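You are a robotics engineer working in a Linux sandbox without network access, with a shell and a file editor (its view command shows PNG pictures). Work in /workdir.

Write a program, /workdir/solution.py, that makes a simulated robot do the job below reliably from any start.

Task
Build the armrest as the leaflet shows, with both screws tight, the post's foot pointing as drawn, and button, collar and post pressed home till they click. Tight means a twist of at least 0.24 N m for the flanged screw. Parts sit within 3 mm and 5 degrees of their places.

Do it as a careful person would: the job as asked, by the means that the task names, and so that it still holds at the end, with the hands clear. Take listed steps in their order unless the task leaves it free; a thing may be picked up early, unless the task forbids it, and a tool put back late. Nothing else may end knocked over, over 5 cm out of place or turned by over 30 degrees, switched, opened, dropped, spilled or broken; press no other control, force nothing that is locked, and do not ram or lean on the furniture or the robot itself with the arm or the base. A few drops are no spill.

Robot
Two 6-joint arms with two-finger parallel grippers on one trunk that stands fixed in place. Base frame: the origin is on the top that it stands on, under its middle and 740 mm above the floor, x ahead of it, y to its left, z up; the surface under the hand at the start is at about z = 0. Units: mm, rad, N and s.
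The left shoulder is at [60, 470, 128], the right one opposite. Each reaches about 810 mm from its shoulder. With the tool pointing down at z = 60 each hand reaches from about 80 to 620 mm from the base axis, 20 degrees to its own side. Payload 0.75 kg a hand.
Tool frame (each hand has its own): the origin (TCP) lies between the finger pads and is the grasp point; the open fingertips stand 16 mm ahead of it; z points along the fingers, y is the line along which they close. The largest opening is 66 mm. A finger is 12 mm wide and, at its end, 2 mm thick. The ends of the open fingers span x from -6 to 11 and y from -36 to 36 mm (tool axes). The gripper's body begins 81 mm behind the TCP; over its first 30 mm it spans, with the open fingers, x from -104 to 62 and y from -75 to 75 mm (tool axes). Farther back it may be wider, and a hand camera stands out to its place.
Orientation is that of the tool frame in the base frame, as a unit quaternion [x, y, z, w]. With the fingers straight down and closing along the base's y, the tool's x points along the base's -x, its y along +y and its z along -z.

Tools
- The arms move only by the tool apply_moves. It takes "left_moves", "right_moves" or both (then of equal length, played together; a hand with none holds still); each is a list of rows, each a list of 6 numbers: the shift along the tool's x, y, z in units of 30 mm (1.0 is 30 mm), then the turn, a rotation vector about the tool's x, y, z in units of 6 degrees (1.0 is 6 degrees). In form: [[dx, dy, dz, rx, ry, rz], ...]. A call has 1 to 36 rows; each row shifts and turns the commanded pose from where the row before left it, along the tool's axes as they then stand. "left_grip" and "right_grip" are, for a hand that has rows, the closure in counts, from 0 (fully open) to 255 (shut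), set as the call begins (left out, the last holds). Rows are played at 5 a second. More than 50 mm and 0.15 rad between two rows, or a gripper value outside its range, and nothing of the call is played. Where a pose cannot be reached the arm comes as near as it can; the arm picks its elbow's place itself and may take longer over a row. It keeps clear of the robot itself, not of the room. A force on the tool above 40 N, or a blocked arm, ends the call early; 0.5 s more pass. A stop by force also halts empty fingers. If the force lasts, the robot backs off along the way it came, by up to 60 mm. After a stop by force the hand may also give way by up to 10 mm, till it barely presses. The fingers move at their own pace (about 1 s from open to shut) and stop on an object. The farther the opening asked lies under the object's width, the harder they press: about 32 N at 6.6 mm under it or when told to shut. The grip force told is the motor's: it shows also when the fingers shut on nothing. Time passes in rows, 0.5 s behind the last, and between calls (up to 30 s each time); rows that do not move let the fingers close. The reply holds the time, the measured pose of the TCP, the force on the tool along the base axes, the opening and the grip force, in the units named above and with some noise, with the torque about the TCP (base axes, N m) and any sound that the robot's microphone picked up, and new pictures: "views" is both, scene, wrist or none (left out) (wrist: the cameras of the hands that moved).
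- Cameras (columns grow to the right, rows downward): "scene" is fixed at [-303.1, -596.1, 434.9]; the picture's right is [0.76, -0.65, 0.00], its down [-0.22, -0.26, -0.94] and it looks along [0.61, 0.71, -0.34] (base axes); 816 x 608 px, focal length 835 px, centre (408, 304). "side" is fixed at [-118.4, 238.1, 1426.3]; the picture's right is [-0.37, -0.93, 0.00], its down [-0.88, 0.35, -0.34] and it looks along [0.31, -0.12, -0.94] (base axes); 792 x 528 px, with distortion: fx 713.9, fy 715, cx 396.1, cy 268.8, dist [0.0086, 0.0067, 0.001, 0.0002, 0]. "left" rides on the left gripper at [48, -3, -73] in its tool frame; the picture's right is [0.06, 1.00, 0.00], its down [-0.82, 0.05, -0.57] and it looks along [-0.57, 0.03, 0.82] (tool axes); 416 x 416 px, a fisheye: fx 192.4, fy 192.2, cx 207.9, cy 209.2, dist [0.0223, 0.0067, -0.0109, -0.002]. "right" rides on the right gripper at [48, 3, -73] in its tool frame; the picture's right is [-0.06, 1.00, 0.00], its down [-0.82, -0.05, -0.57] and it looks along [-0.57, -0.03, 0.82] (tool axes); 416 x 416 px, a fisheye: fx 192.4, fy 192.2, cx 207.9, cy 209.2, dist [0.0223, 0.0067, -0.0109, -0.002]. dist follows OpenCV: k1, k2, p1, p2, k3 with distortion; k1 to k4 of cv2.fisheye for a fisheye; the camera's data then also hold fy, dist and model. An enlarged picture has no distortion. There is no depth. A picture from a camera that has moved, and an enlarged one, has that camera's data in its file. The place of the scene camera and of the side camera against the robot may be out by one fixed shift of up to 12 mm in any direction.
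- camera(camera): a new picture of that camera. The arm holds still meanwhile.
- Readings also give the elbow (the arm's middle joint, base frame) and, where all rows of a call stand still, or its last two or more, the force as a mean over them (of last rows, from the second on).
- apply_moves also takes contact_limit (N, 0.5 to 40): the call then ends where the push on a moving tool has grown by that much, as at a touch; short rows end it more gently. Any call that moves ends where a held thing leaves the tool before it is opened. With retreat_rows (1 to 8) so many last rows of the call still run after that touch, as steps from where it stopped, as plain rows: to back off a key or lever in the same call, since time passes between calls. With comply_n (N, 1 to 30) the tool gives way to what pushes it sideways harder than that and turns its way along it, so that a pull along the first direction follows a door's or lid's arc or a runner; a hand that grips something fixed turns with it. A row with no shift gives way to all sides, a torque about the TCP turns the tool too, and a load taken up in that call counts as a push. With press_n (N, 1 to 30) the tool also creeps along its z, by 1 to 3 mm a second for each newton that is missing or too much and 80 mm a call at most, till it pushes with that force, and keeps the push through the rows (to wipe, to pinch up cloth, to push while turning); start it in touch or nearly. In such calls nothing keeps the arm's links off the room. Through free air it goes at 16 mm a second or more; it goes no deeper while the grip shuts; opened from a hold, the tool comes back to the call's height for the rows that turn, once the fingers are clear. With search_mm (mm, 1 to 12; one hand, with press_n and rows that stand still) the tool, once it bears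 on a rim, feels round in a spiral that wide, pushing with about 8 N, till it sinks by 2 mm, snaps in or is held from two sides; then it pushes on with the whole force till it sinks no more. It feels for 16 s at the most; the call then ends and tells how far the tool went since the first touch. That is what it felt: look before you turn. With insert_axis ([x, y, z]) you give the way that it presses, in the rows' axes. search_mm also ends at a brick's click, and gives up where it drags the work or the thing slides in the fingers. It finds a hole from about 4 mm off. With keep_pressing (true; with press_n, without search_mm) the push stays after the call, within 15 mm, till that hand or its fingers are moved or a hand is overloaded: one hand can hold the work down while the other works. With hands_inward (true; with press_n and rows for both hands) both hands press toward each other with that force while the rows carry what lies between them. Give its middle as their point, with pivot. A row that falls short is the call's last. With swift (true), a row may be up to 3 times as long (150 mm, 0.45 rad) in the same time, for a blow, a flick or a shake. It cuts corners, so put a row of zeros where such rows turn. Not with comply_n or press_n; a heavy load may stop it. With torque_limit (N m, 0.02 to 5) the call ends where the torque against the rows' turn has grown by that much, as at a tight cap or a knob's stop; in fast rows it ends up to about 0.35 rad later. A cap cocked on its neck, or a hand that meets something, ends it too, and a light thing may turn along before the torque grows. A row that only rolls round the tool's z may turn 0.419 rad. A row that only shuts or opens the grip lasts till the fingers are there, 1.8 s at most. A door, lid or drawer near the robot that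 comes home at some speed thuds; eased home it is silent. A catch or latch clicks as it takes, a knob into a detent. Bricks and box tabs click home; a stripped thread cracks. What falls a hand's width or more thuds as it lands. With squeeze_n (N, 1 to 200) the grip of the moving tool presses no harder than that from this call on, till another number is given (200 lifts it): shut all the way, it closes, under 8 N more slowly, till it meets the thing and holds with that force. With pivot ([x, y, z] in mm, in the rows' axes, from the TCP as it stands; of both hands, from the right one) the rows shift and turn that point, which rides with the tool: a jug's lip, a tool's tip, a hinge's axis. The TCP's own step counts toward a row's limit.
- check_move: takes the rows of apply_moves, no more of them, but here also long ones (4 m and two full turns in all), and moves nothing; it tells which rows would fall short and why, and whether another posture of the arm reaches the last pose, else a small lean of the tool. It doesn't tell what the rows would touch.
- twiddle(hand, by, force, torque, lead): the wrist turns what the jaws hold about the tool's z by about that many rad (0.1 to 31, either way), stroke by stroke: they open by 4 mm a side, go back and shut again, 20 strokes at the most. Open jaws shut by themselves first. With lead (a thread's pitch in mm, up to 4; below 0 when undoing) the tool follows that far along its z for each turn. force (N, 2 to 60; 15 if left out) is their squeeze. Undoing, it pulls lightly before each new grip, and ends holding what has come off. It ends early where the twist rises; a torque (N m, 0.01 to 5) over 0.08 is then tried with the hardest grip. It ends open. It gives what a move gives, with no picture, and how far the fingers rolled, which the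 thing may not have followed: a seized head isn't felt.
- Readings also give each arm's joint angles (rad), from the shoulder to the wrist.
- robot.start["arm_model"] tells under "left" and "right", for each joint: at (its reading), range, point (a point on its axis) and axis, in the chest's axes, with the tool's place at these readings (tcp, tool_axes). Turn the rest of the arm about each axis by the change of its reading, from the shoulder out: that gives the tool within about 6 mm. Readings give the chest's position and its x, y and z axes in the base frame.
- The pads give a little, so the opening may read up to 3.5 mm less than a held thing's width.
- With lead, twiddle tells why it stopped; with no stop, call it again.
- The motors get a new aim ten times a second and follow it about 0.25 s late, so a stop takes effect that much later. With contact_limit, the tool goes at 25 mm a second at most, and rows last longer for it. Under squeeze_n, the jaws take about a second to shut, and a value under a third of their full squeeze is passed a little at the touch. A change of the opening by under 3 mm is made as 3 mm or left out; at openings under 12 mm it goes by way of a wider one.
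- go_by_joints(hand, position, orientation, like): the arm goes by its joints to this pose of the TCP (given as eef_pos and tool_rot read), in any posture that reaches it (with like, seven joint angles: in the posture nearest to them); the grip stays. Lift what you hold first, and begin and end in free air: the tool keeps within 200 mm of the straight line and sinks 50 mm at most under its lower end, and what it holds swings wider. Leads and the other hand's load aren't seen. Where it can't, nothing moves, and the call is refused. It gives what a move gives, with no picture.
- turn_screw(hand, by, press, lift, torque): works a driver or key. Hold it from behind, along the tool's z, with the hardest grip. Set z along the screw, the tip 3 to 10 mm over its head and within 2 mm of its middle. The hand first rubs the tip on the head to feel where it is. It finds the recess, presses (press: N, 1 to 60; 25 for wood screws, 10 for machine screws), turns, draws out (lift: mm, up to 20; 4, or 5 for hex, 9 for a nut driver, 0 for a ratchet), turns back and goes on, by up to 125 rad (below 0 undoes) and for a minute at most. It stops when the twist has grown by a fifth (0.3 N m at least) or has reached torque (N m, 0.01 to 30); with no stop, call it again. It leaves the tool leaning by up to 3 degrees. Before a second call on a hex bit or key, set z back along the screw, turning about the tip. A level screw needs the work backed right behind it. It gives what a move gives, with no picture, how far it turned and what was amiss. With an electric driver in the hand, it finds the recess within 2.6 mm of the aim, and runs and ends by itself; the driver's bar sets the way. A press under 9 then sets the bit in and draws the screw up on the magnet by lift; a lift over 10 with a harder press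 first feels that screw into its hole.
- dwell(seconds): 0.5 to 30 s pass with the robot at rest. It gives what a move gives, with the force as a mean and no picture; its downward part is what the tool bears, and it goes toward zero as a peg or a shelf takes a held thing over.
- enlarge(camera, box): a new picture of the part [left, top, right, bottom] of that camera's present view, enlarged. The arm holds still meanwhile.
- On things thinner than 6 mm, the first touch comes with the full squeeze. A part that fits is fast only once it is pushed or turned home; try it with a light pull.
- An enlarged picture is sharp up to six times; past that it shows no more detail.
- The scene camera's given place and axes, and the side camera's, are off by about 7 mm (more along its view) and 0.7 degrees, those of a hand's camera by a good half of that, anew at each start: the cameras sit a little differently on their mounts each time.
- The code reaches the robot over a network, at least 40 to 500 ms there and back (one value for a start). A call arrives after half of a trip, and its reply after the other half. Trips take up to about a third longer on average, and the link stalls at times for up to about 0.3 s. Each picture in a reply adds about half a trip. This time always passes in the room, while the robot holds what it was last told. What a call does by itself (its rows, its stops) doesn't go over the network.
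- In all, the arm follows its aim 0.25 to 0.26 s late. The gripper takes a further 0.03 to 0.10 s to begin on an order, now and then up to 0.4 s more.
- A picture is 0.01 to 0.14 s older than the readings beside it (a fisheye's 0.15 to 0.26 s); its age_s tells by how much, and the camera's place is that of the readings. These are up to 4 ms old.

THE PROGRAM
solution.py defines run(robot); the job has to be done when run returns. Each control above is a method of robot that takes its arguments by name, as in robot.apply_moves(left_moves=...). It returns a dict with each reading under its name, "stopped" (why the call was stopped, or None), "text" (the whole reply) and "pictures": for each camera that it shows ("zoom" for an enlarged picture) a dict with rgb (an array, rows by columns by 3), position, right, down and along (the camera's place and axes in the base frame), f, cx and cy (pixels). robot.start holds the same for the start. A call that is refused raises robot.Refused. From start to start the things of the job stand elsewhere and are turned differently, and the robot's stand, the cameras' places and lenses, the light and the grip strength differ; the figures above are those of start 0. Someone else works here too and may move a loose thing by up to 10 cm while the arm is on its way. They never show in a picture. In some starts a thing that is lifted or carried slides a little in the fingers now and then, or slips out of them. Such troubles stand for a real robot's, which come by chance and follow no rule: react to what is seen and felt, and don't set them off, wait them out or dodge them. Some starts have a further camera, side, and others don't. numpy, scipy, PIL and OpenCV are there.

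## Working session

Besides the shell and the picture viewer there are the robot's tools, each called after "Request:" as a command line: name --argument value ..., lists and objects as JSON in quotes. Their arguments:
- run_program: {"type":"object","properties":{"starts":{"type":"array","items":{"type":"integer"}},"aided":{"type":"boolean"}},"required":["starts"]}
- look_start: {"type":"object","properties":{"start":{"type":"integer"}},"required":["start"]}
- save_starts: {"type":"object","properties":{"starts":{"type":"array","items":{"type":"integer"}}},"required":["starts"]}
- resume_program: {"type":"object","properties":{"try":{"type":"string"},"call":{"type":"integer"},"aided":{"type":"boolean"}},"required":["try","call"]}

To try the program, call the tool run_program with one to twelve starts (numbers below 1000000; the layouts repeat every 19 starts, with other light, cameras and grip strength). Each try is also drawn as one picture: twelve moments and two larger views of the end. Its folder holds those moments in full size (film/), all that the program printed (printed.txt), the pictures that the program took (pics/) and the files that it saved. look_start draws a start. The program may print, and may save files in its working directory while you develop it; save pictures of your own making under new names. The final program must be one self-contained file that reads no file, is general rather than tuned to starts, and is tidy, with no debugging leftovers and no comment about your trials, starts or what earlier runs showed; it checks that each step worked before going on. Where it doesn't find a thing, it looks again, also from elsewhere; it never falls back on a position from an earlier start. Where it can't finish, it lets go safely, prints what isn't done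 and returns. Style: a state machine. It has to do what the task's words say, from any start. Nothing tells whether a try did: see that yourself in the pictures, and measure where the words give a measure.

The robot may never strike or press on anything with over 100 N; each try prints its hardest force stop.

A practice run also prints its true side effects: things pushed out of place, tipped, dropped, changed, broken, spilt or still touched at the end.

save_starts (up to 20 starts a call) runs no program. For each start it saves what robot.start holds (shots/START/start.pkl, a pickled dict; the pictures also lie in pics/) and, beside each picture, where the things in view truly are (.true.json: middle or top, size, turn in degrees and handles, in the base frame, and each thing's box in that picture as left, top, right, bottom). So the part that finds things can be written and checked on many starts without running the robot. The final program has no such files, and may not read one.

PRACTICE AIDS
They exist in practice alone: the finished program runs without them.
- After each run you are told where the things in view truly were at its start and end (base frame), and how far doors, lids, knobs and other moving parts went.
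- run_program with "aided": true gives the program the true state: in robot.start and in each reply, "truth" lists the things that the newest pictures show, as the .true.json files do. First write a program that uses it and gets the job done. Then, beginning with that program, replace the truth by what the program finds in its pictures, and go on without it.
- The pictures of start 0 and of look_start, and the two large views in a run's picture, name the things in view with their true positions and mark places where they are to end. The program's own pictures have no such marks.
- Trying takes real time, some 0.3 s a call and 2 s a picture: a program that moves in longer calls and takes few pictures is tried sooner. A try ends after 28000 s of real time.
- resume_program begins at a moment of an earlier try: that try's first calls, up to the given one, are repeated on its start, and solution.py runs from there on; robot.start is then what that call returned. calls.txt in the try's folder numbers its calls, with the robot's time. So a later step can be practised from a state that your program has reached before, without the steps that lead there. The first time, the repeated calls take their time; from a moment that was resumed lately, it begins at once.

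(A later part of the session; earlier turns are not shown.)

```bash
cd /workdir && cat dev/m_work.py dev/m_job.py
```

```text
from m_skill import *


# ---------------------------------------------------------------------------
# Fitting: setting a part into its place and pressing it home
# ---------------------------------------------------------------------------
class Seat:
    """Where a part goes, in the frame of the thing that takes it.

    Its underside meets that thing at height `mouth`, with `play` mm and `twist` degrees to spare, and
    is let go `short` of its place. `spots` (x, radius) are what to look at in lining it up.
    `landing` is the way to a flat beside a shallow mouth, on which the part can feel the mouth's height."""

    def __init__(self, base, T, mouth, play, spots, twist=1.5, short=0.0, landing=None, snaps=False):
        self.base, self.local, self.play, self.spots = base, T, play, spots
        self.twist, self.short, self.landing, self.snaps = twist, short, landing, snaps
        self.depth = mouth - T[2, 3]
        self.entry = min(self.depth - short, 8.0)       # how far the part is lowered to see whether it goes in

    @property
    def T(self):
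        return self.base.T @ self.local

    def at(self, height):
        """The part's pose with its underside at this height over the mouth."""
        return self.T @ pose((self.depth + height) * EZ)


class Fitter(Handler):
    def leaves(self, thing, seat):
        """For each hand and grasp, the stance in which it leaves the thing in its seat."""
        places = thing.kind.alike(seat.at(seat.short - seat.depth))
        return {hand: Planner(self, hand, thing).stances(places, lift=seat.depth - seat.short + 28, plays=self.SNUG)
                for hand in self.hands}

    @staticmethod
    def offers(leaves):
        return {hand: {grasp: 1.5 * stance.cost for grasp, stance in found.items()} for hand, found in leaves.items()}

    def mount(self, thing, seat):
        """Brings a part into its seat. One that is down but has not clicked is pressed on from above."""
        if not thing.fixed:
            self.set_in(thing, seat)
        if seat.snaps and not self.clicked():
            self.press_down(thing)
        if seat.snaps and not self.clicked():
            raise Trouble(f"the {thing.kind.name} did not click home")

    def set_in(self, thing, seat):
        """Fetches a part, sets it into its seat and sees that it is there."""
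        leaves = self.leaves(thing, seat)
        hand = self.fetch(thing, self.offers(leaves))
        leave = leaves[hand][hand.source.grasp]
        self.note("leave", hand, angle(leave.T[:3, 2], -EZ), leave.cost, leave.opening)
        self.travel(hand, leave.lifted)
        self.heard.clear()
        try:
            self.enter(hand, seat)
            self.slide(hand, seat)
            if seat.snaps:
                self.press(hand, hand.hold[:3, 3], 34, seat.T[2, 3] - 5)
        finally:
            thing.fixed = seat.snaps and self.clicked()
        self.release(hand, leave.opening)
        self.confirm(hand, thing, seat)

    def study(self, hand, seat, wide=False):
        """Sees the held part and its seat in the same pictures."""
        if not self.still_holds(hand):
            raise Trouble("the part slipped out of the fingers")
        above = (self.where(hand.held)[2, 3] - seat.at(0)[2, 3]) / 2
        spots = [(apply(seat.at(above + min(hand.held.kind.middle[2], 10)), (x, 0, 0)), radius + above) for x, radius in seat.spots]
        if wide:
            self.look(hand, (seat.at(0)[:3, 3], 120), *spots)
        else:
            hand.pause()
            for spot in spots:
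                hand.picture(*spot)
        self.refit(hand, seat.base)
        if not self.measure_hold(hand):
            raise Trouble(f"the {hand.held.kind.name} does not sit in the fingers as it should")
        T = self.tool_for(hand, seat.at(seat.short - seat.depth))
        if Planner(self, hand).room.clearance(placed_balls(T, hand_balls(round(hand.opening)))) < -2:
            raise Trouble(f"the {hand.held.kind.name} has shifted too far in the fingers")
        return self.tool_for(hand, seat.at(0)), hand.hold[:3, 3]

    def enter(self, hand, seat):
        """Lines the held part up and lowers it into the mouth of its seat."""
        T, point = self.study(hand, seat, wide=True)
        hand.move(hand.over(T, point, 6), 6)
        hand.settle(T, point, 2, 2, height=6, within=3, tries=3)
        T, point = self.study(hand, seat)
        mouth = seat.at(0)[2, 3]
        if seat.landing is not None:
            hand.move(hand.over(shifted(T, seat.landing), point, 5), 6)
            hand.lower(mouth - 6, point)
            self.feel_depth(hand, mouth)
            hand.rise(mouth + 4, point)
            T, point = self.tool_for(hand, seat.at(0)), hand.hold[:3, 3]
            hand.move(hand.over(T, point, 5), 6)
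        for attempt in range(7):
            aside = about(EZ, 120 * attempt) @ EX * (attempt > 2)
            hand.settle(shifted(T, aside), point, seat.play, (1.2, 1.2, seat.twist), height=5, within=2.5)
            left = hand.lower(mouth - seat.entry, point)
            self.note("lowered", hand, left, hand.force, apply(hand.T, point) - seat.at(0)[:3, 3])
            if left > seat.entry / 2:
                hand.rub(point, 1.5)
                left = hand.lower(mouth - seat.entry, point)
                self.note("rubbed", hand, left, hand.force, apply(hand.T, point) - seat.at(0)[:3, 3])
            if left <= seat.entry / 2:
                return
            if not hand.felt:
                self.feel_depth(hand, mouth - 0.4)
            hand.rise(mouth + 3, hand.hold[:3, 3])
            T, point = self.study(hand, seat)
        raise Trouble(f"the {hand.held.kind.name} does not go in")

    def feel_depth(self, hand, height, most=4.0):
        """A touch at a known height tells how far along the camera's line of sight the held part is."""
        place = hand.T @ hand.hold
        sight = unit(place[:3, 3] - (hand.T @ hand.mount)[:3, 3])
        self.note("felt", hand, height - place[2, 3], hand.force)
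        hand.hold = inv(hand.T) @ shifted(place, sight * np.clip(height - place[2, 3], -most, most) / min(sight[2], -0.5))
        hand.felt = True

    def slide(self, hand, seat):
        """Takes the held part straight down till it is at its seat or meets resistance."""
        start = hand.T
        left = (start @ hand.hold)[2, 3] - seat.T[2, 3] - seat.short
        for travel in np.linspace(0, left, math.ceil(max(left - 1, 0) / 14) + 1)[1:]:
            if hand.force[2] < 12 and not (seat.snaps and self.clicked()):
                hand.move(shifted(start, -travel * EZ), 4, free=False)
                self.note("slid", hand, (hand.T @ hand.hold)[2, 3] - seat.T[2, 3], hand.force)

    def press(self, hand, point, most, floor):
        """Pushes a point of the tool down, harder and harder, till it clicks or the point passes the floor."""
        for force in np.minimum(np.arange(10, most + 20, 4), most):
            if not self.clicked() and apply(hand.T, point)[2] > floor:
                hand.push(point, force)
                self.note("pushed", hand, force, apply(hand.T, point), hand.force, hand.opening)
        hand.relax()

    def press_down(self, thing):
        """Presses on a part with both fingertips."""
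        stance = self.best_take(thing, thing.T, {hand: dict.fromkeys(thing.kind.pushes, 0) for hand in self.hands}, plays=(0,))
        if stance is None:
            raise Trouble(f"no hand can press on the {thing.kind.name}")
        hand, top = stance.hand, apply(stance.T, TIP)
        self.travel(hand, stance.backed, stance.opening)
        self.look(hand, (top, 45))
        self.refit(hand, thing)
        T = thing.kind.nearest(thing.T, stance.place) @ stance.grasp.tool
        hand.move(hand.over(T, TIP, 8), 6)
        hand.settle(T, TIP, 1, 2, height=6, within=3)
        hand.lower(top[2] - 9, TIP)
        self.press(hand, TIP, 36, top[2] - 10)
        hand.back_off(Stance.BACK)

    def clicked(self):
        return any(word in sound for sound in self.heard for word in ("snap", "click"))

    def confirm(self, hand, thing, seat):
        """Sees, with the fingers off it, that a part is down in its seat."""
        kind = thing.kind
        thing.T = kind.nearest(seat.T, thing.T)
        self.look(hand, (thing.middle, kind.radius + 14))
        goal, prior = thing.T, spread((1.5, 1.5, 3), (2.5, 2.5, 1.5))
        fits = [self.match(hand, thing, shifted(goal, height * EZ), prior) for height in (0, 5, 11)]
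        fit = max(fits, key=lambda fit: fit.share - 0.01 * abs(fit.p[2] - goal[2, 3]))
        self.note("confirm", hand, thing, fit)
        thing.T = fit.T
        if fit.share < 0.4 and not thing.fixed:
            thing.lose()
            raise Trouble(f"the {kind.name} is not in its place")
        if (fit.p[2] - goal[2, 3] > (8 if seat.snaps else 3) or angle(fit.T[:3, 2], goal[:3, 2]) > 8) and not thing.fixed:
            raise Trouble(f"the {kind.name} is not down in its place")
        thing.T, thing.fixed = goal, True
        self.refit(hand, thing)
from m_screw import *


# ---------------------------------------------------------------------------
# The job as a state machine
# ---------------------------------------------------------------------------
class State(enum.Enum):
    SURVEY = "finding the parts"
    PLATE = "laying the plate over the studs"
    SLEEVE = "setting the sleeve over the studs"
    INSERT = "setting the screws in"
    RUN_DOWN = "running the screws down"
    TIGHTEN = "tightening the screws"
    STOW = "putting the screwdriver back"
    SPRING = "setting the spring in"
    BUTTON = "pressing the button home"
    COLLAR = "pressing the collar home"
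    POST = "pressing the post home"
    CLEAR = "taking the hands clear"
    DONE = "done"


class Job(Screwer):
    TRIES = 8       # troubles in one state before the job is given up

    def __init__(self, robot):
        super().__init__(robot)
        self.state = State.SURVEY
        self.troubles = collections.Counter()
        self.tight = []

    def run(self):
        while self.state is not State.DONE and self.troubles[self.state] < self.TRIES:
            try:
                self.state = getattr(self, "do_" + self.state.name.lower())()
                self.note("state", None, self.state.name)
            except Trouble as trouble:
                print(f"{self.state.value}: {trouble}")
                self.troubles[self.state] += 1
                self.recover()
        if self.state is State.DONE:
            print("The armrest is built.")
        else:
            states = list(State)
            if self.jig is not None:
                with contextlib.suppress(Trouble):
                    self.do_clear()
            print("Not done:", "; ".join(state.value for state in states[states.index(self.state):-2]))

    def recover(self):
        """Frees both hands and sets down what they still hold."""
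        for hand in self.hands if self.jig is not None else ():
            for attempt in range(4):
                try:
                    self.free(hand, anywhere=attempt == 3)
                    break
                except Trouble as trouble:
                    print(f"freeing the {hand.side} hand: {trouble}")

    def free(self, hand, anywhere):
        hand.relax()
        if self.still_holds(hand) and hand.held.fixed:
            self.release(hand, hand.opening + 9)
        elif not hand.held and (hand.opening < 15 or hand.squeeze > 8):
            hand.pause(opening=max(15, hand.opening + 10))
        self.retreat(hand)
        if hand.held and anywhere:
            self.let_go(hand)
        elif hand.held:
            self.put_back(hand)

    # -- the states; each returns the next one ---------------------------------
    def do_survey(self):
        pictures = self.robot.start["pictures"]
        if self.troubles[self.state]:
            for hand in self.hands:
                hand.move(hand.T @ pose((10, 0, -12), about(EZ, 12)))
            pictures = {name: self.call("camera", camera=name)["pictures"][name] for name in pictures}
        self.search(self.find_fixtures(pictures))
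        return State.PLATE

    def do_plate(self):
        self.find_studs()
        self.mount(self.plate, Seat(self.pad, pose(PAD_TOP * EZ, about(EZ, -90)), STUD_TOP, 0.6, ((STUD, 34), (-STUD, 34)), 0.4, 4.5))
        return State.SLEEVE

    def do_sleeve(self):
        self.find_studs()
        self.mount(self.sleeve, Seat(self.pad, pose((PAD_TOP + 4) * EZ, about(EZ, -90)), STUD_TOP, 0.6, ((STUD, 34), (-STUD, 34)), 0.4))
        return State.INSERT

    def do_insert(self):
        loose = [screw for screw in self.screws if not screw.fixed]
        taken = [apply(inv(self.pad.T), screw.middle)[1] > 0 for screw in self.screws if screw.fixed]
        seats = [Seat(self.pad, pose((0, y, self.LOOSE)), STUD_TOP, 0.6, ((0, 20),), short=1.5, landing=-12 * EX)
                 for y in (-STUD, STUD) if (y > 0) not in taken]
        options = [(screw, seat) for screw in loose for seat in seats]
        self.mount(*min(options, key=lambda option: self.effort(*option)) if len(options) > 1 else options[0])
        return State.INSERT if len(loose) > 1 else State.RUN_DOWN

    def effort(self, screw, seat):
        take = screw.T is not None and self.best_take(screw, screw.T, self.offers(self.leaves(screw, seat)))
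        return take.cost if take else math.inf

    def do_run_down(self):
        for screw in self.screws:
            self.run_down(screw)
        return State.TIGHTEN

    def do_tighten(self):
        hand = self.fetch(self.driver, {self.hands[1]: dict.fromkeys(DRIVING, 0)})
        for screw in self.screws:
            if screw not in self.tight:
                self.tighten(hand, screw)
                self.tight.append(screw)
        return State.STOW

    def do_stow(self):
        hand = self.hands[1]
        if hand.held:
            self.put_back(hand)
        self.search()
        if self.driver.T is not None and self.stowed():
            return State.SPRING
        self.troubles[State.STOW] += 1
        self.fetch(self.driver, {hand: dict.fromkeys(DRIVER.grasps, 0)})
        return State.STOW

    def stowed(self):
        return np.linalg.norm(self.driver.middle - apply(self.home, DRIVER.middle)) < 35 and angle(self.driver.T[:3, 2], self.home[:3, 2]) < 18

    def do_spring(self):
        self.mount(self.spring, Seat(self.sleeve, pose((BOSS, 0, 9)), BOSS_TOP, 0.7, ((0, 26),), short=6))
        return State.BUTTON

    def do_button(self):
        self.mount(self.button, Seat(self.sleeve, pose((BOSS, 0, 17.3)), BOSS_TOP, 0.6, ((0, 30),), snaps=True))
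        return State.COLLAR

    def do_collar(self):
        self.mount(self.collar, Seat(self.sleeve, pose((0, 0, 88.5)), TOWER_TOP, 0.7, ((0, 52),), snaps=True))
        return State.POST

    def do_post(self):
        self.collar.T = COLLAR.nearest(self.collar.T, self.sleeve.T)
        self.mount(self.post, Seat(self.collar, pose((0, 0, -80)), 17, 1.0, ((0, 52),), snaps=True))
        return State.CLEAR

    def do_clear(self):
        for hand in self.hands:
            self.park(hand)
        return State.DONE


def run(robot):
    Job(robot).run()
```

```bash
cd /workdir && cat dev/m_screw.py dev/aid.py dev/fake.py tmp/t50.py tmp/t64.py
```

```text
from m_work import *


# ---------------------------------------------------------------------------
# The screws: run down with the fingers, tightened with the screwdriver
# ---------------------------------------------------------------------------
class Screwer(Fitter):
    LOOSE, SEATED = 44.4, 38.4      # heights of a screw's tip on the thread's start and when it is home
    NOSE = vec(0, 0, TIP[2])        # where the axis of the wrist's roll passes between the fingertips
    STROKE = 0.85                   # how far the wrist rolls to either side; the tower allows no more
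    SQUEEZE = 24                    # with this grip the handle slips at about 0.5 N m, and spares the thread
    TIGHT = 0.45                    # read twice running, or well passed once, this shows that twist despite friction

    def run_down(self, screw):
        """Turns a screw by its head, stroke by stroke, till it sinks no more."""
        side = np.sign(apply(inv(self.pad.T), screw.middle)[1])
        hand = self.hands[int(side < 0)]
        axes = self.pad.T[:3, :3] @ about(EZ, -90 * side) @ DOWN

        def grasp():
            return pose(apply(screw.T, (0, 0, 13)) + TIP[2] * EZ, axes)

        above = Planner(self, hand).joints(shifted(grasp(), 22 * EZ))
        if above is None:
            raise Trouble("the screw is out of reach")
        self.travel(hand, above, 32)
        self.look(hand, (screw.middle, 120), (screw.middle, 22))
        heights, start = [], screw.T[2, 3]
        for _ in range(6):
            self.refit(hand, screw, 2.0)
            hand.move(hand.over(grasp(), self.NOSE, 5), 6, opening=18)
            hand.settle(grasp(), self.NOSE, 0.5, (0.8, 0.8, 3), height=4, within=2)
            hand.lower(apply(grasp(), self.NOSE)[2] - 1, self.NOSE, 4)
            self.strokes(hand, heights)
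            screw.T[2, 3] = max(self.SEATED, start - (heights[0] - heights[-1] if heights else 0))
            hand.pause(opening=32)
            hand.move(shifted(grasp(), 22 * EZ), 6, free=False)
            hand.take_aim()
            hand.pause()
            hand.picture(screw.middle, 22)
            if self.bottomed(heights):
                break
        self.refit(hand, screw, 2.0)

    def bottomed(self, heights):
        """Whether the fingertips' heights on the flange show that turning gains nothing more."""
        def gain(strokes):
            return heights[-strokes - 1] - heights[-1] if len(heights) > strokes else math.inf

        return gain(10) < 0.6 or (gain(3) < 0.3 and heights[0] - heights[-1] > 5.0)

    def strokes(self, hand, heights):
        """A few strokes with the fingertips resting on the flange, lifting them for the way back."""
        first, last = hand.aim[5] - self.STROKE, hand.aim[5] + self.STROKE
        centre, roll = apply(hand.T, self.NOSE), np.eye(6)[5]
        try:
            for _ in range(9):
                up, down = hand.aim.copy(), hand.aim.copy()
                up[1] = hand.aim_for(hand.sunk(-4, TIP), -1)[1]
                down[1], down[5] = hand.aim_for(hand.sunk(10, TIP), 1)[1], first
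                hand.send([hand.aim, up, up + (first - up[5]) * roll, down, down], opening=18, free=False)
                heights.append(apply(hand.chain.forward(hand.q), self.NOSE)[2])
                if self.bottomed(heights) or np.linalg.norm((apply(hand.T, self.NOSE) - centre)[:2]) > 2.2:
                    return
                hand.send([down, down + (last - first) * roll], opening=0, free=False)
                self.note("stroke", hand, heights[-1], apply(hand.T, self.NOSE) - centre, hand.force, hand.torque[2], hand.opening)
        except Stopped:
            hand.pause(opening=18)

    def stand_driver(self, hand, tip, turn, near=None):
        """Joint angles that stand the held screwdriver on a point, turned by `turn`, and how far it then leans.

        The wrist lies on its side, so that its pitch joint does most of the turning."""
        chain, middle = hand.chain, heading(tip - hand.chain.shoulder)
        low, high = (chain.limits + np.outer((0.015, 0.1, 0, 0.1, 0.1, 0.1), (1, -1))).T
        low[2] = chain.crank + 0.2 + max(0, -hand.calibration.x[2])
        front = hand.hold[2, :3] * (1, 1, 0)

        def errors(q):
            driver = hand.calibration.forward(q) @ hand.hold
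            twist = heading(turn_onto(driver[:3, 2], EZ) @ driver[:3, :3] @ front)
            return np.r_[(driver[:3, 3] - tip) / 0.1, driver[:2, 2] / 0.035, wrapped(math.radians(twist - middle - turn)) / 0.005,
                         (q[3] - math.pi / 2) / (0.01 + 0.2 * math.tanh(1.5 * q[4] ** 2))]

        near = vec(math.radians(middle), 0.4, 1.4, math.pi / 2, turn / 45, math.pi / 2) if near is None else near
        q = optimize.least_squares(errors, np.clip(near, low + 1e-4, high - 1e-4), bounds=(low, high), ftol=1e-4, max_nfev=40).x
        driver = hand.calibration.forward(q) @ hand.hold
        return q, angle(driver[:3, 2], EZ) + 10 * np.linalg.norm(driver[:3, 3] - tip)

    def swing(self, hand, tip, turns):
        """Joint angles and leans of the screwdriver along these turns."""
        found = [(None, 0)]
        for turn in turns:
            found.append(self.stand_driver(hand, tip, turn, found[-1][0]))
        return zip(*found[1:])

    def best_turns(self, hand, tip):
        """The turns of a clockwise swing that reaches the cross's next slot, with as little lean as can be."""
        turns, room = np.arange(85, -66, -5), Planner(self, hand).room
        leans = [lean + 99 * (room.clearance(np.r_[placed_balls(hand.calibration.forward(q), hand_balls(34)), arm_balls(hand, q)]) < 2)
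                 for q, lean in zip(*self.swing(hand, tip, turns))]
        options = [(max(leans[first:first + count]) + 0.03 * abs(turns[first] - 55) + extra, first, count)
                   for count, extra in ((22, 0), (21, 4)) for first in range(len(turns) - count + 1)]
        cost, first, count = min(options)
        self.note("turns", hand, turns[first], turns[first + count - 1], cost)
        if cost > 25:
            raise Trouble("the screwdriver cannot be turned on this screw")
        return turns[first:first + count]

    def tighten(self, hand, screw):
        """Turns a screw with the held screwdriver, swing by swing, till it meets the full twist."""
        def head(height):
            return apply(screw.T, (0, 0, 16 + height))

        def start(height):
            q, lean = self.stand_driver(hand, head(height), turns[0])
            if lean > 22:
                raise Trouble("the screwdriver has shifted too far in the fingers")
            return q

        turns = self.best_turns(hand, head(0))
        self.travel(hand, start(25))
        hand.pause(opening=0, squeeze_n=self.SQUEEZE)
        self.look(hand, (head(40), 120), (head(14), 30))
        self.sight_tip(hand, screw)
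        for _ in range(32):
            hand.glide([hand.sunk(-7, hand.hold[:3, 3], start(0))], 8)
            hand.pause()
            hand.picture(head(4), 22)
            self.sight_tip(hand, screw)
            hand.settle(hand.calibration.forward(start(0)), hand.hold[:3, 3], 0.8, 2.5, height=5, within=2.5)
            hand.lower(head(-8)[2], hand.hold[:3, 3])
            self.feel_depth(hand, head(-1.5)[2], 6)
            tight, way_back = self.turn(hand, next(self.swing(hand, head(-1.5), turns)))
            hand.rise(head(4)[2], hand.hold[:3, 3])
            hand.glide([hand.sunk(-11, hand.hold[:3, 3], q) for q in way_back], 26)
            if tight:
                hand.glide([start(25)], 8, opening=0, squeeze_n=200)
                return
            screw.T[2, 3] = max(self.SEATED, screw.T[2, 3] - 0.25)
        raise Trouble("the screw does not get tight")

    def sight_tip(self, hand, screw):
        if not self.still_holds(hand):
            raise Trouble("the screwdriver slipped out of the fingers")
        self.refit(hand, screw)
        if not self.measure_hold(hand):
            raise Trouble("the screwdriver's tip is not to be seen")
        if angle(hand.hold[:3, 2], hand.source.grasp.tool[2, :3]) > 9:
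            raise Trouble("the screwdriver has swung in the fingers")

    def turn(self, hand, path):
        """One swing with the bit pressed into the recess, or as much of it as it takes to meet the full twist.

        Tells whether that happened, and the way back."""
        point, ways, press, last = hand.hold[:3, 3], [np.zeros(6)], 10.0, 0.0
        for a, b in zip(path, path[1:]):
            ways.append(np.clip(ways[-1] + 5 * (b - a) / hand.band(b)[1], -1, 1))
        for rows in np.array_split(np.arange(len(path)), 7):
            hand.send([hand.bearing(path[k], ways[k], point, press) for k in rows], free=False)
            self.note("turn", hand, rows[-1], apply(hand.T, point), hand.force, hand.torque, hand.opening)
            if hand.torque[2] > self.TIGHT + 0.2 * (last < self.TIGHT):
                return True, path[rows[-1]::-1]
            press, last = np.clip(press + 0.5 * (10 - hand.force[2]), 2, 18), hand.torque[2]
        return False, path[::-1]
from m_job import *
import pickle, os, sys, copy, time, traceback
from util import overlay, tile
np.set_printoptions(linewidth=200,suppress=True,precision=1)
DEG=vec(1,1,1,57.3,57.3,57.3)
NAMES={'backing plate':PLATE,'arm sleeve':SLEEVE,'button spring':SPRING,'flanged screw':SCREW,'height button':BUTTON,'guide collar':COLLAR,'arm post':POST,'cross screwdriver':DRIVER,'arm pad':PAD}
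KINDS={k.name:k for k in (PAD,PLATE,SLEEVE,SCREW,SPRING,BUTTON,COLLAR,POST,DRIVER,LEAFLET,STAND)}
class Rec:
    """dev wrapper: counts calls, remembers truth"""
    def __init__(s,robot,n=0):
        s.r=robot; s.Refused=robot.Refused; s.start=robot.start; s.n=n; s.time=robot.start.get('time_s',0); s.last=robot.start; s.truth=robot.start.get('truth',[]); s.out=open('log.txt','w',buffering=1); s.trace=open('trace.txt','w',buffering=1); s.fits=open('fits.pkl','wb')
    def __getattr__(s,name):
        def f(**k):
            r=getattr(s.r,name)(**k); s.n+=1
            for cam,p in r.get('pictures',{}).items(): p['file']='%03d_%s'%(s.n,cam)
            if 'time_s' in r: s.time=r['time_s']; s.last=r
            if r.get('truth') and r.get('pictures'): s.truth=(r['truth']+s.truth)[:60]
            if r.get('stopped') or 'heard' in r:
                print(f'  [{s.n} {name}]',r.get('stopped'),r.get('heard'),file=s.out)
            return r
        return f
def fmt(x):
    if isinstance(x,(float,np.floating)): return '%.2f'%x
    if isinstance(x,np.ndarray): return '['+' '.join('%.1f'%v if np.abs(x).max()>2 else '%.2f'%v for v in x)+']'
    return str(x)
_send,_view=Hand.send,View.__init__
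def traced(h,aims,opening=None,free=True,**o):
    a0,q0=h.aim.copy(),h.q.copy(); m=lambda x:' '.join('%4.0f'%(1e3*v) for v in x)
    try: return _send(h,aims,opening,free,**o)
    finally:
        r=h.cell.robot; pt=h.hold[:3,3] if h.held else TIP
        if hasattr(r,'trace'): print('%d %s %2d %-10s da %s |dq %s |a-q %s |ld %s |'%(r.n,h.side[0],len(aims),sys._getframe(2).f_code.co_name[:10],m(h.aim-a0),m(h.q-q0),m(h.aim-h.q),m(h.band(h.q)[0])),fmt(apply(h.T,pt)),fmt(h.force),'%.2f'%h.torque[2],h.opening,file=r.trace)
def viewed(v,picture):
    _view(v,picture); v.file=picture.get('file')
Hand.send,View.__init__=traced,viewed
class DevJob(Job):
    shots=0; shift0=None; until=None
    def true_of(s,kind,p):
        ts=[t for t in s.robot.truth if NAMES.get(t['name']) is kind]
        if s.shift0 is None:
            pad=[t for t in s.robot.start.get('truth',[]) if t['name']=='arm pad']
            if not pad or s.jig is None: return ''
            s.shift0=s.jig@pose(-vec(*pad[0]['centre'])*(1,1,0))
        if not ts: return ''
        if kind is SCREW: ts=[t for t in ts if np.linalg.norm(apply(s.shift0,t['centre'])-p)<40] or ts
        t=ts[0]; e=p-apply(s.shift0,t['centre'])
        return 'ERR %s yaw %d tilt %d z %s'%(fmt(e),t['yaw'],t['tilt'],t['foot_top_z'][0])
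    def note(s,tag,hand=None,*a):
        try: s.note1(tag,hand,*a)
        except Exception: traceback.print_exc(file=s.robot.out)
        if tag=='state':
            s.checkpoint(a[0])
            if a[0]==s.until: s.state=State.DONE
    def note1(s,tag,hand,*a):
        head=f'{s.robot.n} {s.robot.time:.0f}s {tag} {hand.side[0] if hand else ""}'; out=s.robot.out
        if a and isinstance(a[-1],Fit):
            thing,f=a; s.shots+=1; was=s.where(thing); p=apply(f.T,thing.kind.middle)
            print(head,thing.kind.name,'sh %.2f n %d sc %.2f'%(f.share,f.count,f.score),'moved',fmt(np.r_[p-apply(was,thing.kind.middle),gap(f.T,was)[3:]*57.3]) if was is not None else '','p',fmt(p),'tilt %.0f'%angle(f.T[:3,2],EZ),s.true_of(thing.kind,p),f'#{s.shots}',file=out)
            if hand:
                V=sorted(hand.views,key=lambda v:v.f)
                items=[(thing.kind.shape,f.T)]+[(sh,T) for sh,T,g in s.screens(thing)]
                tile([overlay(v,items) for v in V],len(V),f'n{s.shots:03d}_{tag}.jpg')
        elif tag=='examine':
            s.shots+=1; best=a[3]
            print(head,fmt(a[0]),fmt(a[1]),' '.join('%s%d:%.2f'%(x[0][:3],x[1],x[2]) for x in a[2]),*[s.true_of(k,apply(T,k.middle)) for k,T in best],f'#{s.shots}',file=out)
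            tile([overlay(v,[(k.shape,T) for k,T in best]) for v in hand.views],2,f'n{s.shots:03d}_{tag}.jpg')
        else: print(head,*[fmt(x) for x in a],file=out)
    def match(s,hand,thing,start,prior,*a,**k):
        fit=super().match(hand,thing,start,prior,*a,**k)
        pack=lambda v:(v.file,v.T,np.packbits(v.valid))
        s.true_of(thing.kind,start[:3,3])
        pickle.dump(dict(n=s.robot.n,by=sys._getframe(1).f_code.co_name,kind=thing.kind.name,start=start,prior=prior,a=a,k=k,views=[pack(v) for v in hand.views],T=hand.T,mount=hand.mount,
            things=[(t.kind.name,s.where(t)) for t in s.things if t is not thing and t.T is not None],jig=s.jig,fit=(fit.T,fit.share,fit.count),shift0=s.shift0,
            truth=[t for t in s.robot.truth if NAMES.get(t['name']) is thing.kind][:2]),s.robot.fits); s.robot.fits.flush()
        return fit
    def run(s):
        try: super().run()
        except Exception:
            traceback.print_exc(file=s.robot.out); print('CRASH',traceback.format_exc().strip().split('\n')[-1][:200])
    def recover(s):
        print(s.robot.n,'TROUBLE',s.state.name,traceback.format_exc().strip().split('\n')[-1],[l.split(' in ')[-1] for l in traceback.format_exc().split('\n') if ' in ' in l and 'File' in l],file=s.robot.out)
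        super().recover()
    def checkpoint(s,tag=''):
        r=s.robot; s.robot=None; views=[h.views for h in s.hands]
        for h in s.hands: h.views=[]
        pickle.dump(s,open(f'ck_{r.n}.pkl','wb')); s.robot=r
        for h,v in zip(s.hands,views): h.views=v
        print('checkpoint',r.n,tag,'real %.0f cpu %.0f'%(time.time()-T0,time.process_time()),file=r.out)
T0=time.time()
def restore(robot,path):
    c=pickle.load(open(path,'rb')); c.robot=Rec(robot,int(path.split('_')[-1][:-4]))
    c.jig_shape,c.wall_shape,c.jig_spots=jig_shape(),wall_shape(),jig_spots_shape(); c.until=None
    for t in c.things: t.kind=KINDS[t.kind.name]
    c.__dict__.setdefault('home',None)
    for h in c.hands:
        if h.source and h.held: h.source.grasp=min(h.held.kind.grasps,key=lambda g:np.abs(g.tool-h.source.grasp.tool).sum())
    return c
def driver_pose(t): return pose((*t['centre'][:2],15.5),about(EZ,t['yaw']))@pose((100.5,0,0),about(EY,-90))
"""dry run of planning only"""
from aid import *
import json,glob
class FakeRobot:
    Refused=Exception
    def __init__(s,n):
        s.start=pickle.load(open(f'/workdir/shots/{n}/start.pkl','rb')); seen={}
        for f in glob.glob(f'/workdir/shots/{n}/pics/*.true.json'):
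            for t in json.load(open(f))['things']: seen[(t['name'],tuple(t['centre']))]=t
        s.start['truth']=list(seen.values())
def fake_job(n):
    r=FakeRobot(n); c=Job(r); screws=list(c.screws)
    for t in r.start['truth']:
        p=vec(*t['centre']); R=about(EZ,t['yaw'])
        if t['name']=='leaflet': c.leaflet.T=pose((p[0],p[1],0),about(EZ,t['yaw']+90))@pose((-96.5,0,0))
        elif t['name']=='cross screwdriver': c.driver.T=driver_pose(t)
        elif t['name']=='arm pad': c.jig=pose(p*(1,1,0)); c.pad.T=c.jig.copy()
        elif t['name']=='arm post':
            fs=[f for f in glob.glob('/workdir/tmp/big_*.pkl') if int(f.split('start')[-1][:-4])%19==n%19]
            if fs:
                M=pickle.load(open('/workdir/runs/'+fs[0].split('big_')[1][:-4]+'/survey.pkl','rb'))['M']
                c.post.T=inv(M)@dict(pickle.load(open(fs[0],'rb')))['post']
            else:
                R=about(EZ,304 if n==0 else t['yaw'])@about(EY,-88.5); c.post.T=pose(p-R@POST.middle,R)
        elif t['name'] in NAMES:
            kind=NAMES[t['name']]; th=screws.pop() if kind is SCREW else [x for x in c.things if x.kind is kind][0]
            rest=min(kind.rests,key=lambda T:abs(angle(T[:3,2],EZ)-t['tilt']))
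            th.T=pose((p[0],p[1],t['foot_top_z'][0]),R)@rest
    return c
import sys; sys.path.insert(0,'/workdir/dev')
from fake import *
class Plan(Job):
    def note(s,*a): pass
    def find_studs(s): pass
    def search(s,*a): pass
    def pick(s,thing,take): s.take=take; return True
    def shift(s,thing,p):
        s.line+=f' <{thing.kind.name[:3]} {p[0].hand.side[0]}{tl(p[0])}/{tl(p[1])} z{p[0].grasp.point[2]:.0f} to {fmt(p[1].place[:2,3].round())} tilt {angle(p[1].place[:3,2],EZ):.0f}>'
        thing.T=p[1].place; s.shifts=getattr(s,'shifts',0)+1
        if thing.kind is SCREW and angle(thing.T[:3,2],EZ)>70: thing.T=pose(thing.middle*(1,1,0),about(EZ,heading(thing.T[:3,2])+90))@SCREW.rests[1]
    def mount(s,thing,seat):
        t0=time.time(); leaves=s.leaves(thing,seat); offers=s.offers(leaves)
        try:
            s.fetch(thing,offers); take=s.take
            lv=leaves[take.hand][take.grasp]; s.line+=f' {thing.kind.name[:3]}:{take.hand.side[0]}{tl(take)}/{tl(lv)}({take.cost:.0f})'
        except Trouble as e: s.line+=f' {thing.kind.name[:3]}:NONE{[len(v) for v in leaves.values()]}'
        if time.time()-t0>3: s.line+='[%.0fs]'%(time.time()-t0)
        thing.T=seat.T; thing.fixed=True
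tl=lambda st:'%.0f'%angle(st.T[:3,2],-EZ)
for n in range(int(sys.argv[1]),19,2):
    c=fake_job(n); c.__class__=Plan; c.line=f'{n:2d}'
    if c.missing(): print(n,'missing',[t.kind.name for t in c.missing()]); continue
    for f in (c.do_plate,c.do_sleeve,c.do_insert,c.do_insert): f()
    h=c.hands[1]; take=c.best_take(c.driver,c.driver.T,{h:dict.fromkeys(DRIVING,0)}); c.line+=' drv:'+('%.0f'%take.cost if take else 'NONE')
    h.held,h.hold=c.driver,inv(DRIVING[0].tool)
    for sc in c.screws:
        try:
            t=c.best_turns(h,apply(sc.T,(0,0,10))); c.line+=' %d..%d:%.0f'%(t[0],t[-1],max(list(c.swing(h,apply(sc.T,(0,0,10)),t))[1]))
        except Trouble: c.line+=' NOSWING'
    h.held=None
    for f in (c.do_spring,c.do_button,c.do_collar,c.do_post): f()
    print(c.line,flush=True)
import sys; sys.path.insert(0,'/workdir/dev')
from fake import *
import m_plan,inspect,textwrap,re,collections
src=textwrap.dedent(inspect.getsource(Planner.stance)); k=[0]
def rep(m): k[0]+=1; return 'return why(%d)'%k[0]
src=re.sub(r'return None',rep,src); W=collections.Counter()
def why(i): W[i]+=1
m_plan.why=why; exec(src,m_plan.__dict__); Planner.stance=m_plan.stance
def gt(g,kind): return '%d%s'%(round(math.degrees(math.atan2(-g.tool[0,2],-g.tool[2,2]))),'' if g.cost==0 else '*')
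def show(c,thing,places,**o):
    for h in c.hands:
        out=[]
        for g in thing.kind.grasps:
            W.clear(); st=Planner(c,h,thing).cheapest({g:0},places,**o)
            W.pop(1,None)
            if st or W: out.append(gt(g,thing.kind)+(':ok%.0f'%st.cost if st else ':'+''.join(map(str,sorted(W)))))
        print('  ',h.side,' '.join(out))
def built(n):
    c=fake_job(n); c.note=lambda *a:None
    c.plate.T=c.pad.T@pose(PAD_TOP*EZ,about(EZ,-90)); c.sleeve.T=c.pad.T@pose((PAD_TOP+4)*EZ,about(EZ,-90)); c.plate.fixed=c.sleeve.fixed=True
    return c
if __name__=='__main__':
    print('1 tilt 2 joints 3 arm 4 bench 5 room')
    for n in (6,1):
        c=built(n); s=max(c.screws,key=lambda s:angle(s.T[:3,2],EZ)); print(n,'screw',fmt(s.middle),fmt(s.T[:3,2]),fmt(c.jig[:3,3]))
        show(c,s,SCREW.alike(s.T))
        for y in (-STUD,STUD):
            print(' seat',y); show(c,s,SCREW.alike(c.pad.T@pose((0,y,45.9))),lift=32,plays=c.SNUG)
    for n in (12,15,10):
        c=built(n); s=c.spring; print(n,'spring',fmt(s.middle),fmt(s.T[:3,2]),fmt(c.jig[:3,3]))
        show(c,s,SPRING.alike(s.T)); print(' seat'); show(c,s,SPRING.alike(c.sleeve.T@pose((BOSS,0,15))),lift=37,plays=c.SNUG)
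    c=built(1); s=c.collar; c.post.T=None; print('collar',fmt(s.middle),fmt(s.T[:3,2]),fmt(s.T[:3,0])); show(c,s,COLLAR.alike(s.T))
    for n in (0,1,4,9,2):
        c=built(n); s=c.post; print(n,'post seat'); show(c,s,[c.sleeve.T@pose((0,0,8.5))],lift=125,plays=c.SNUG)
```

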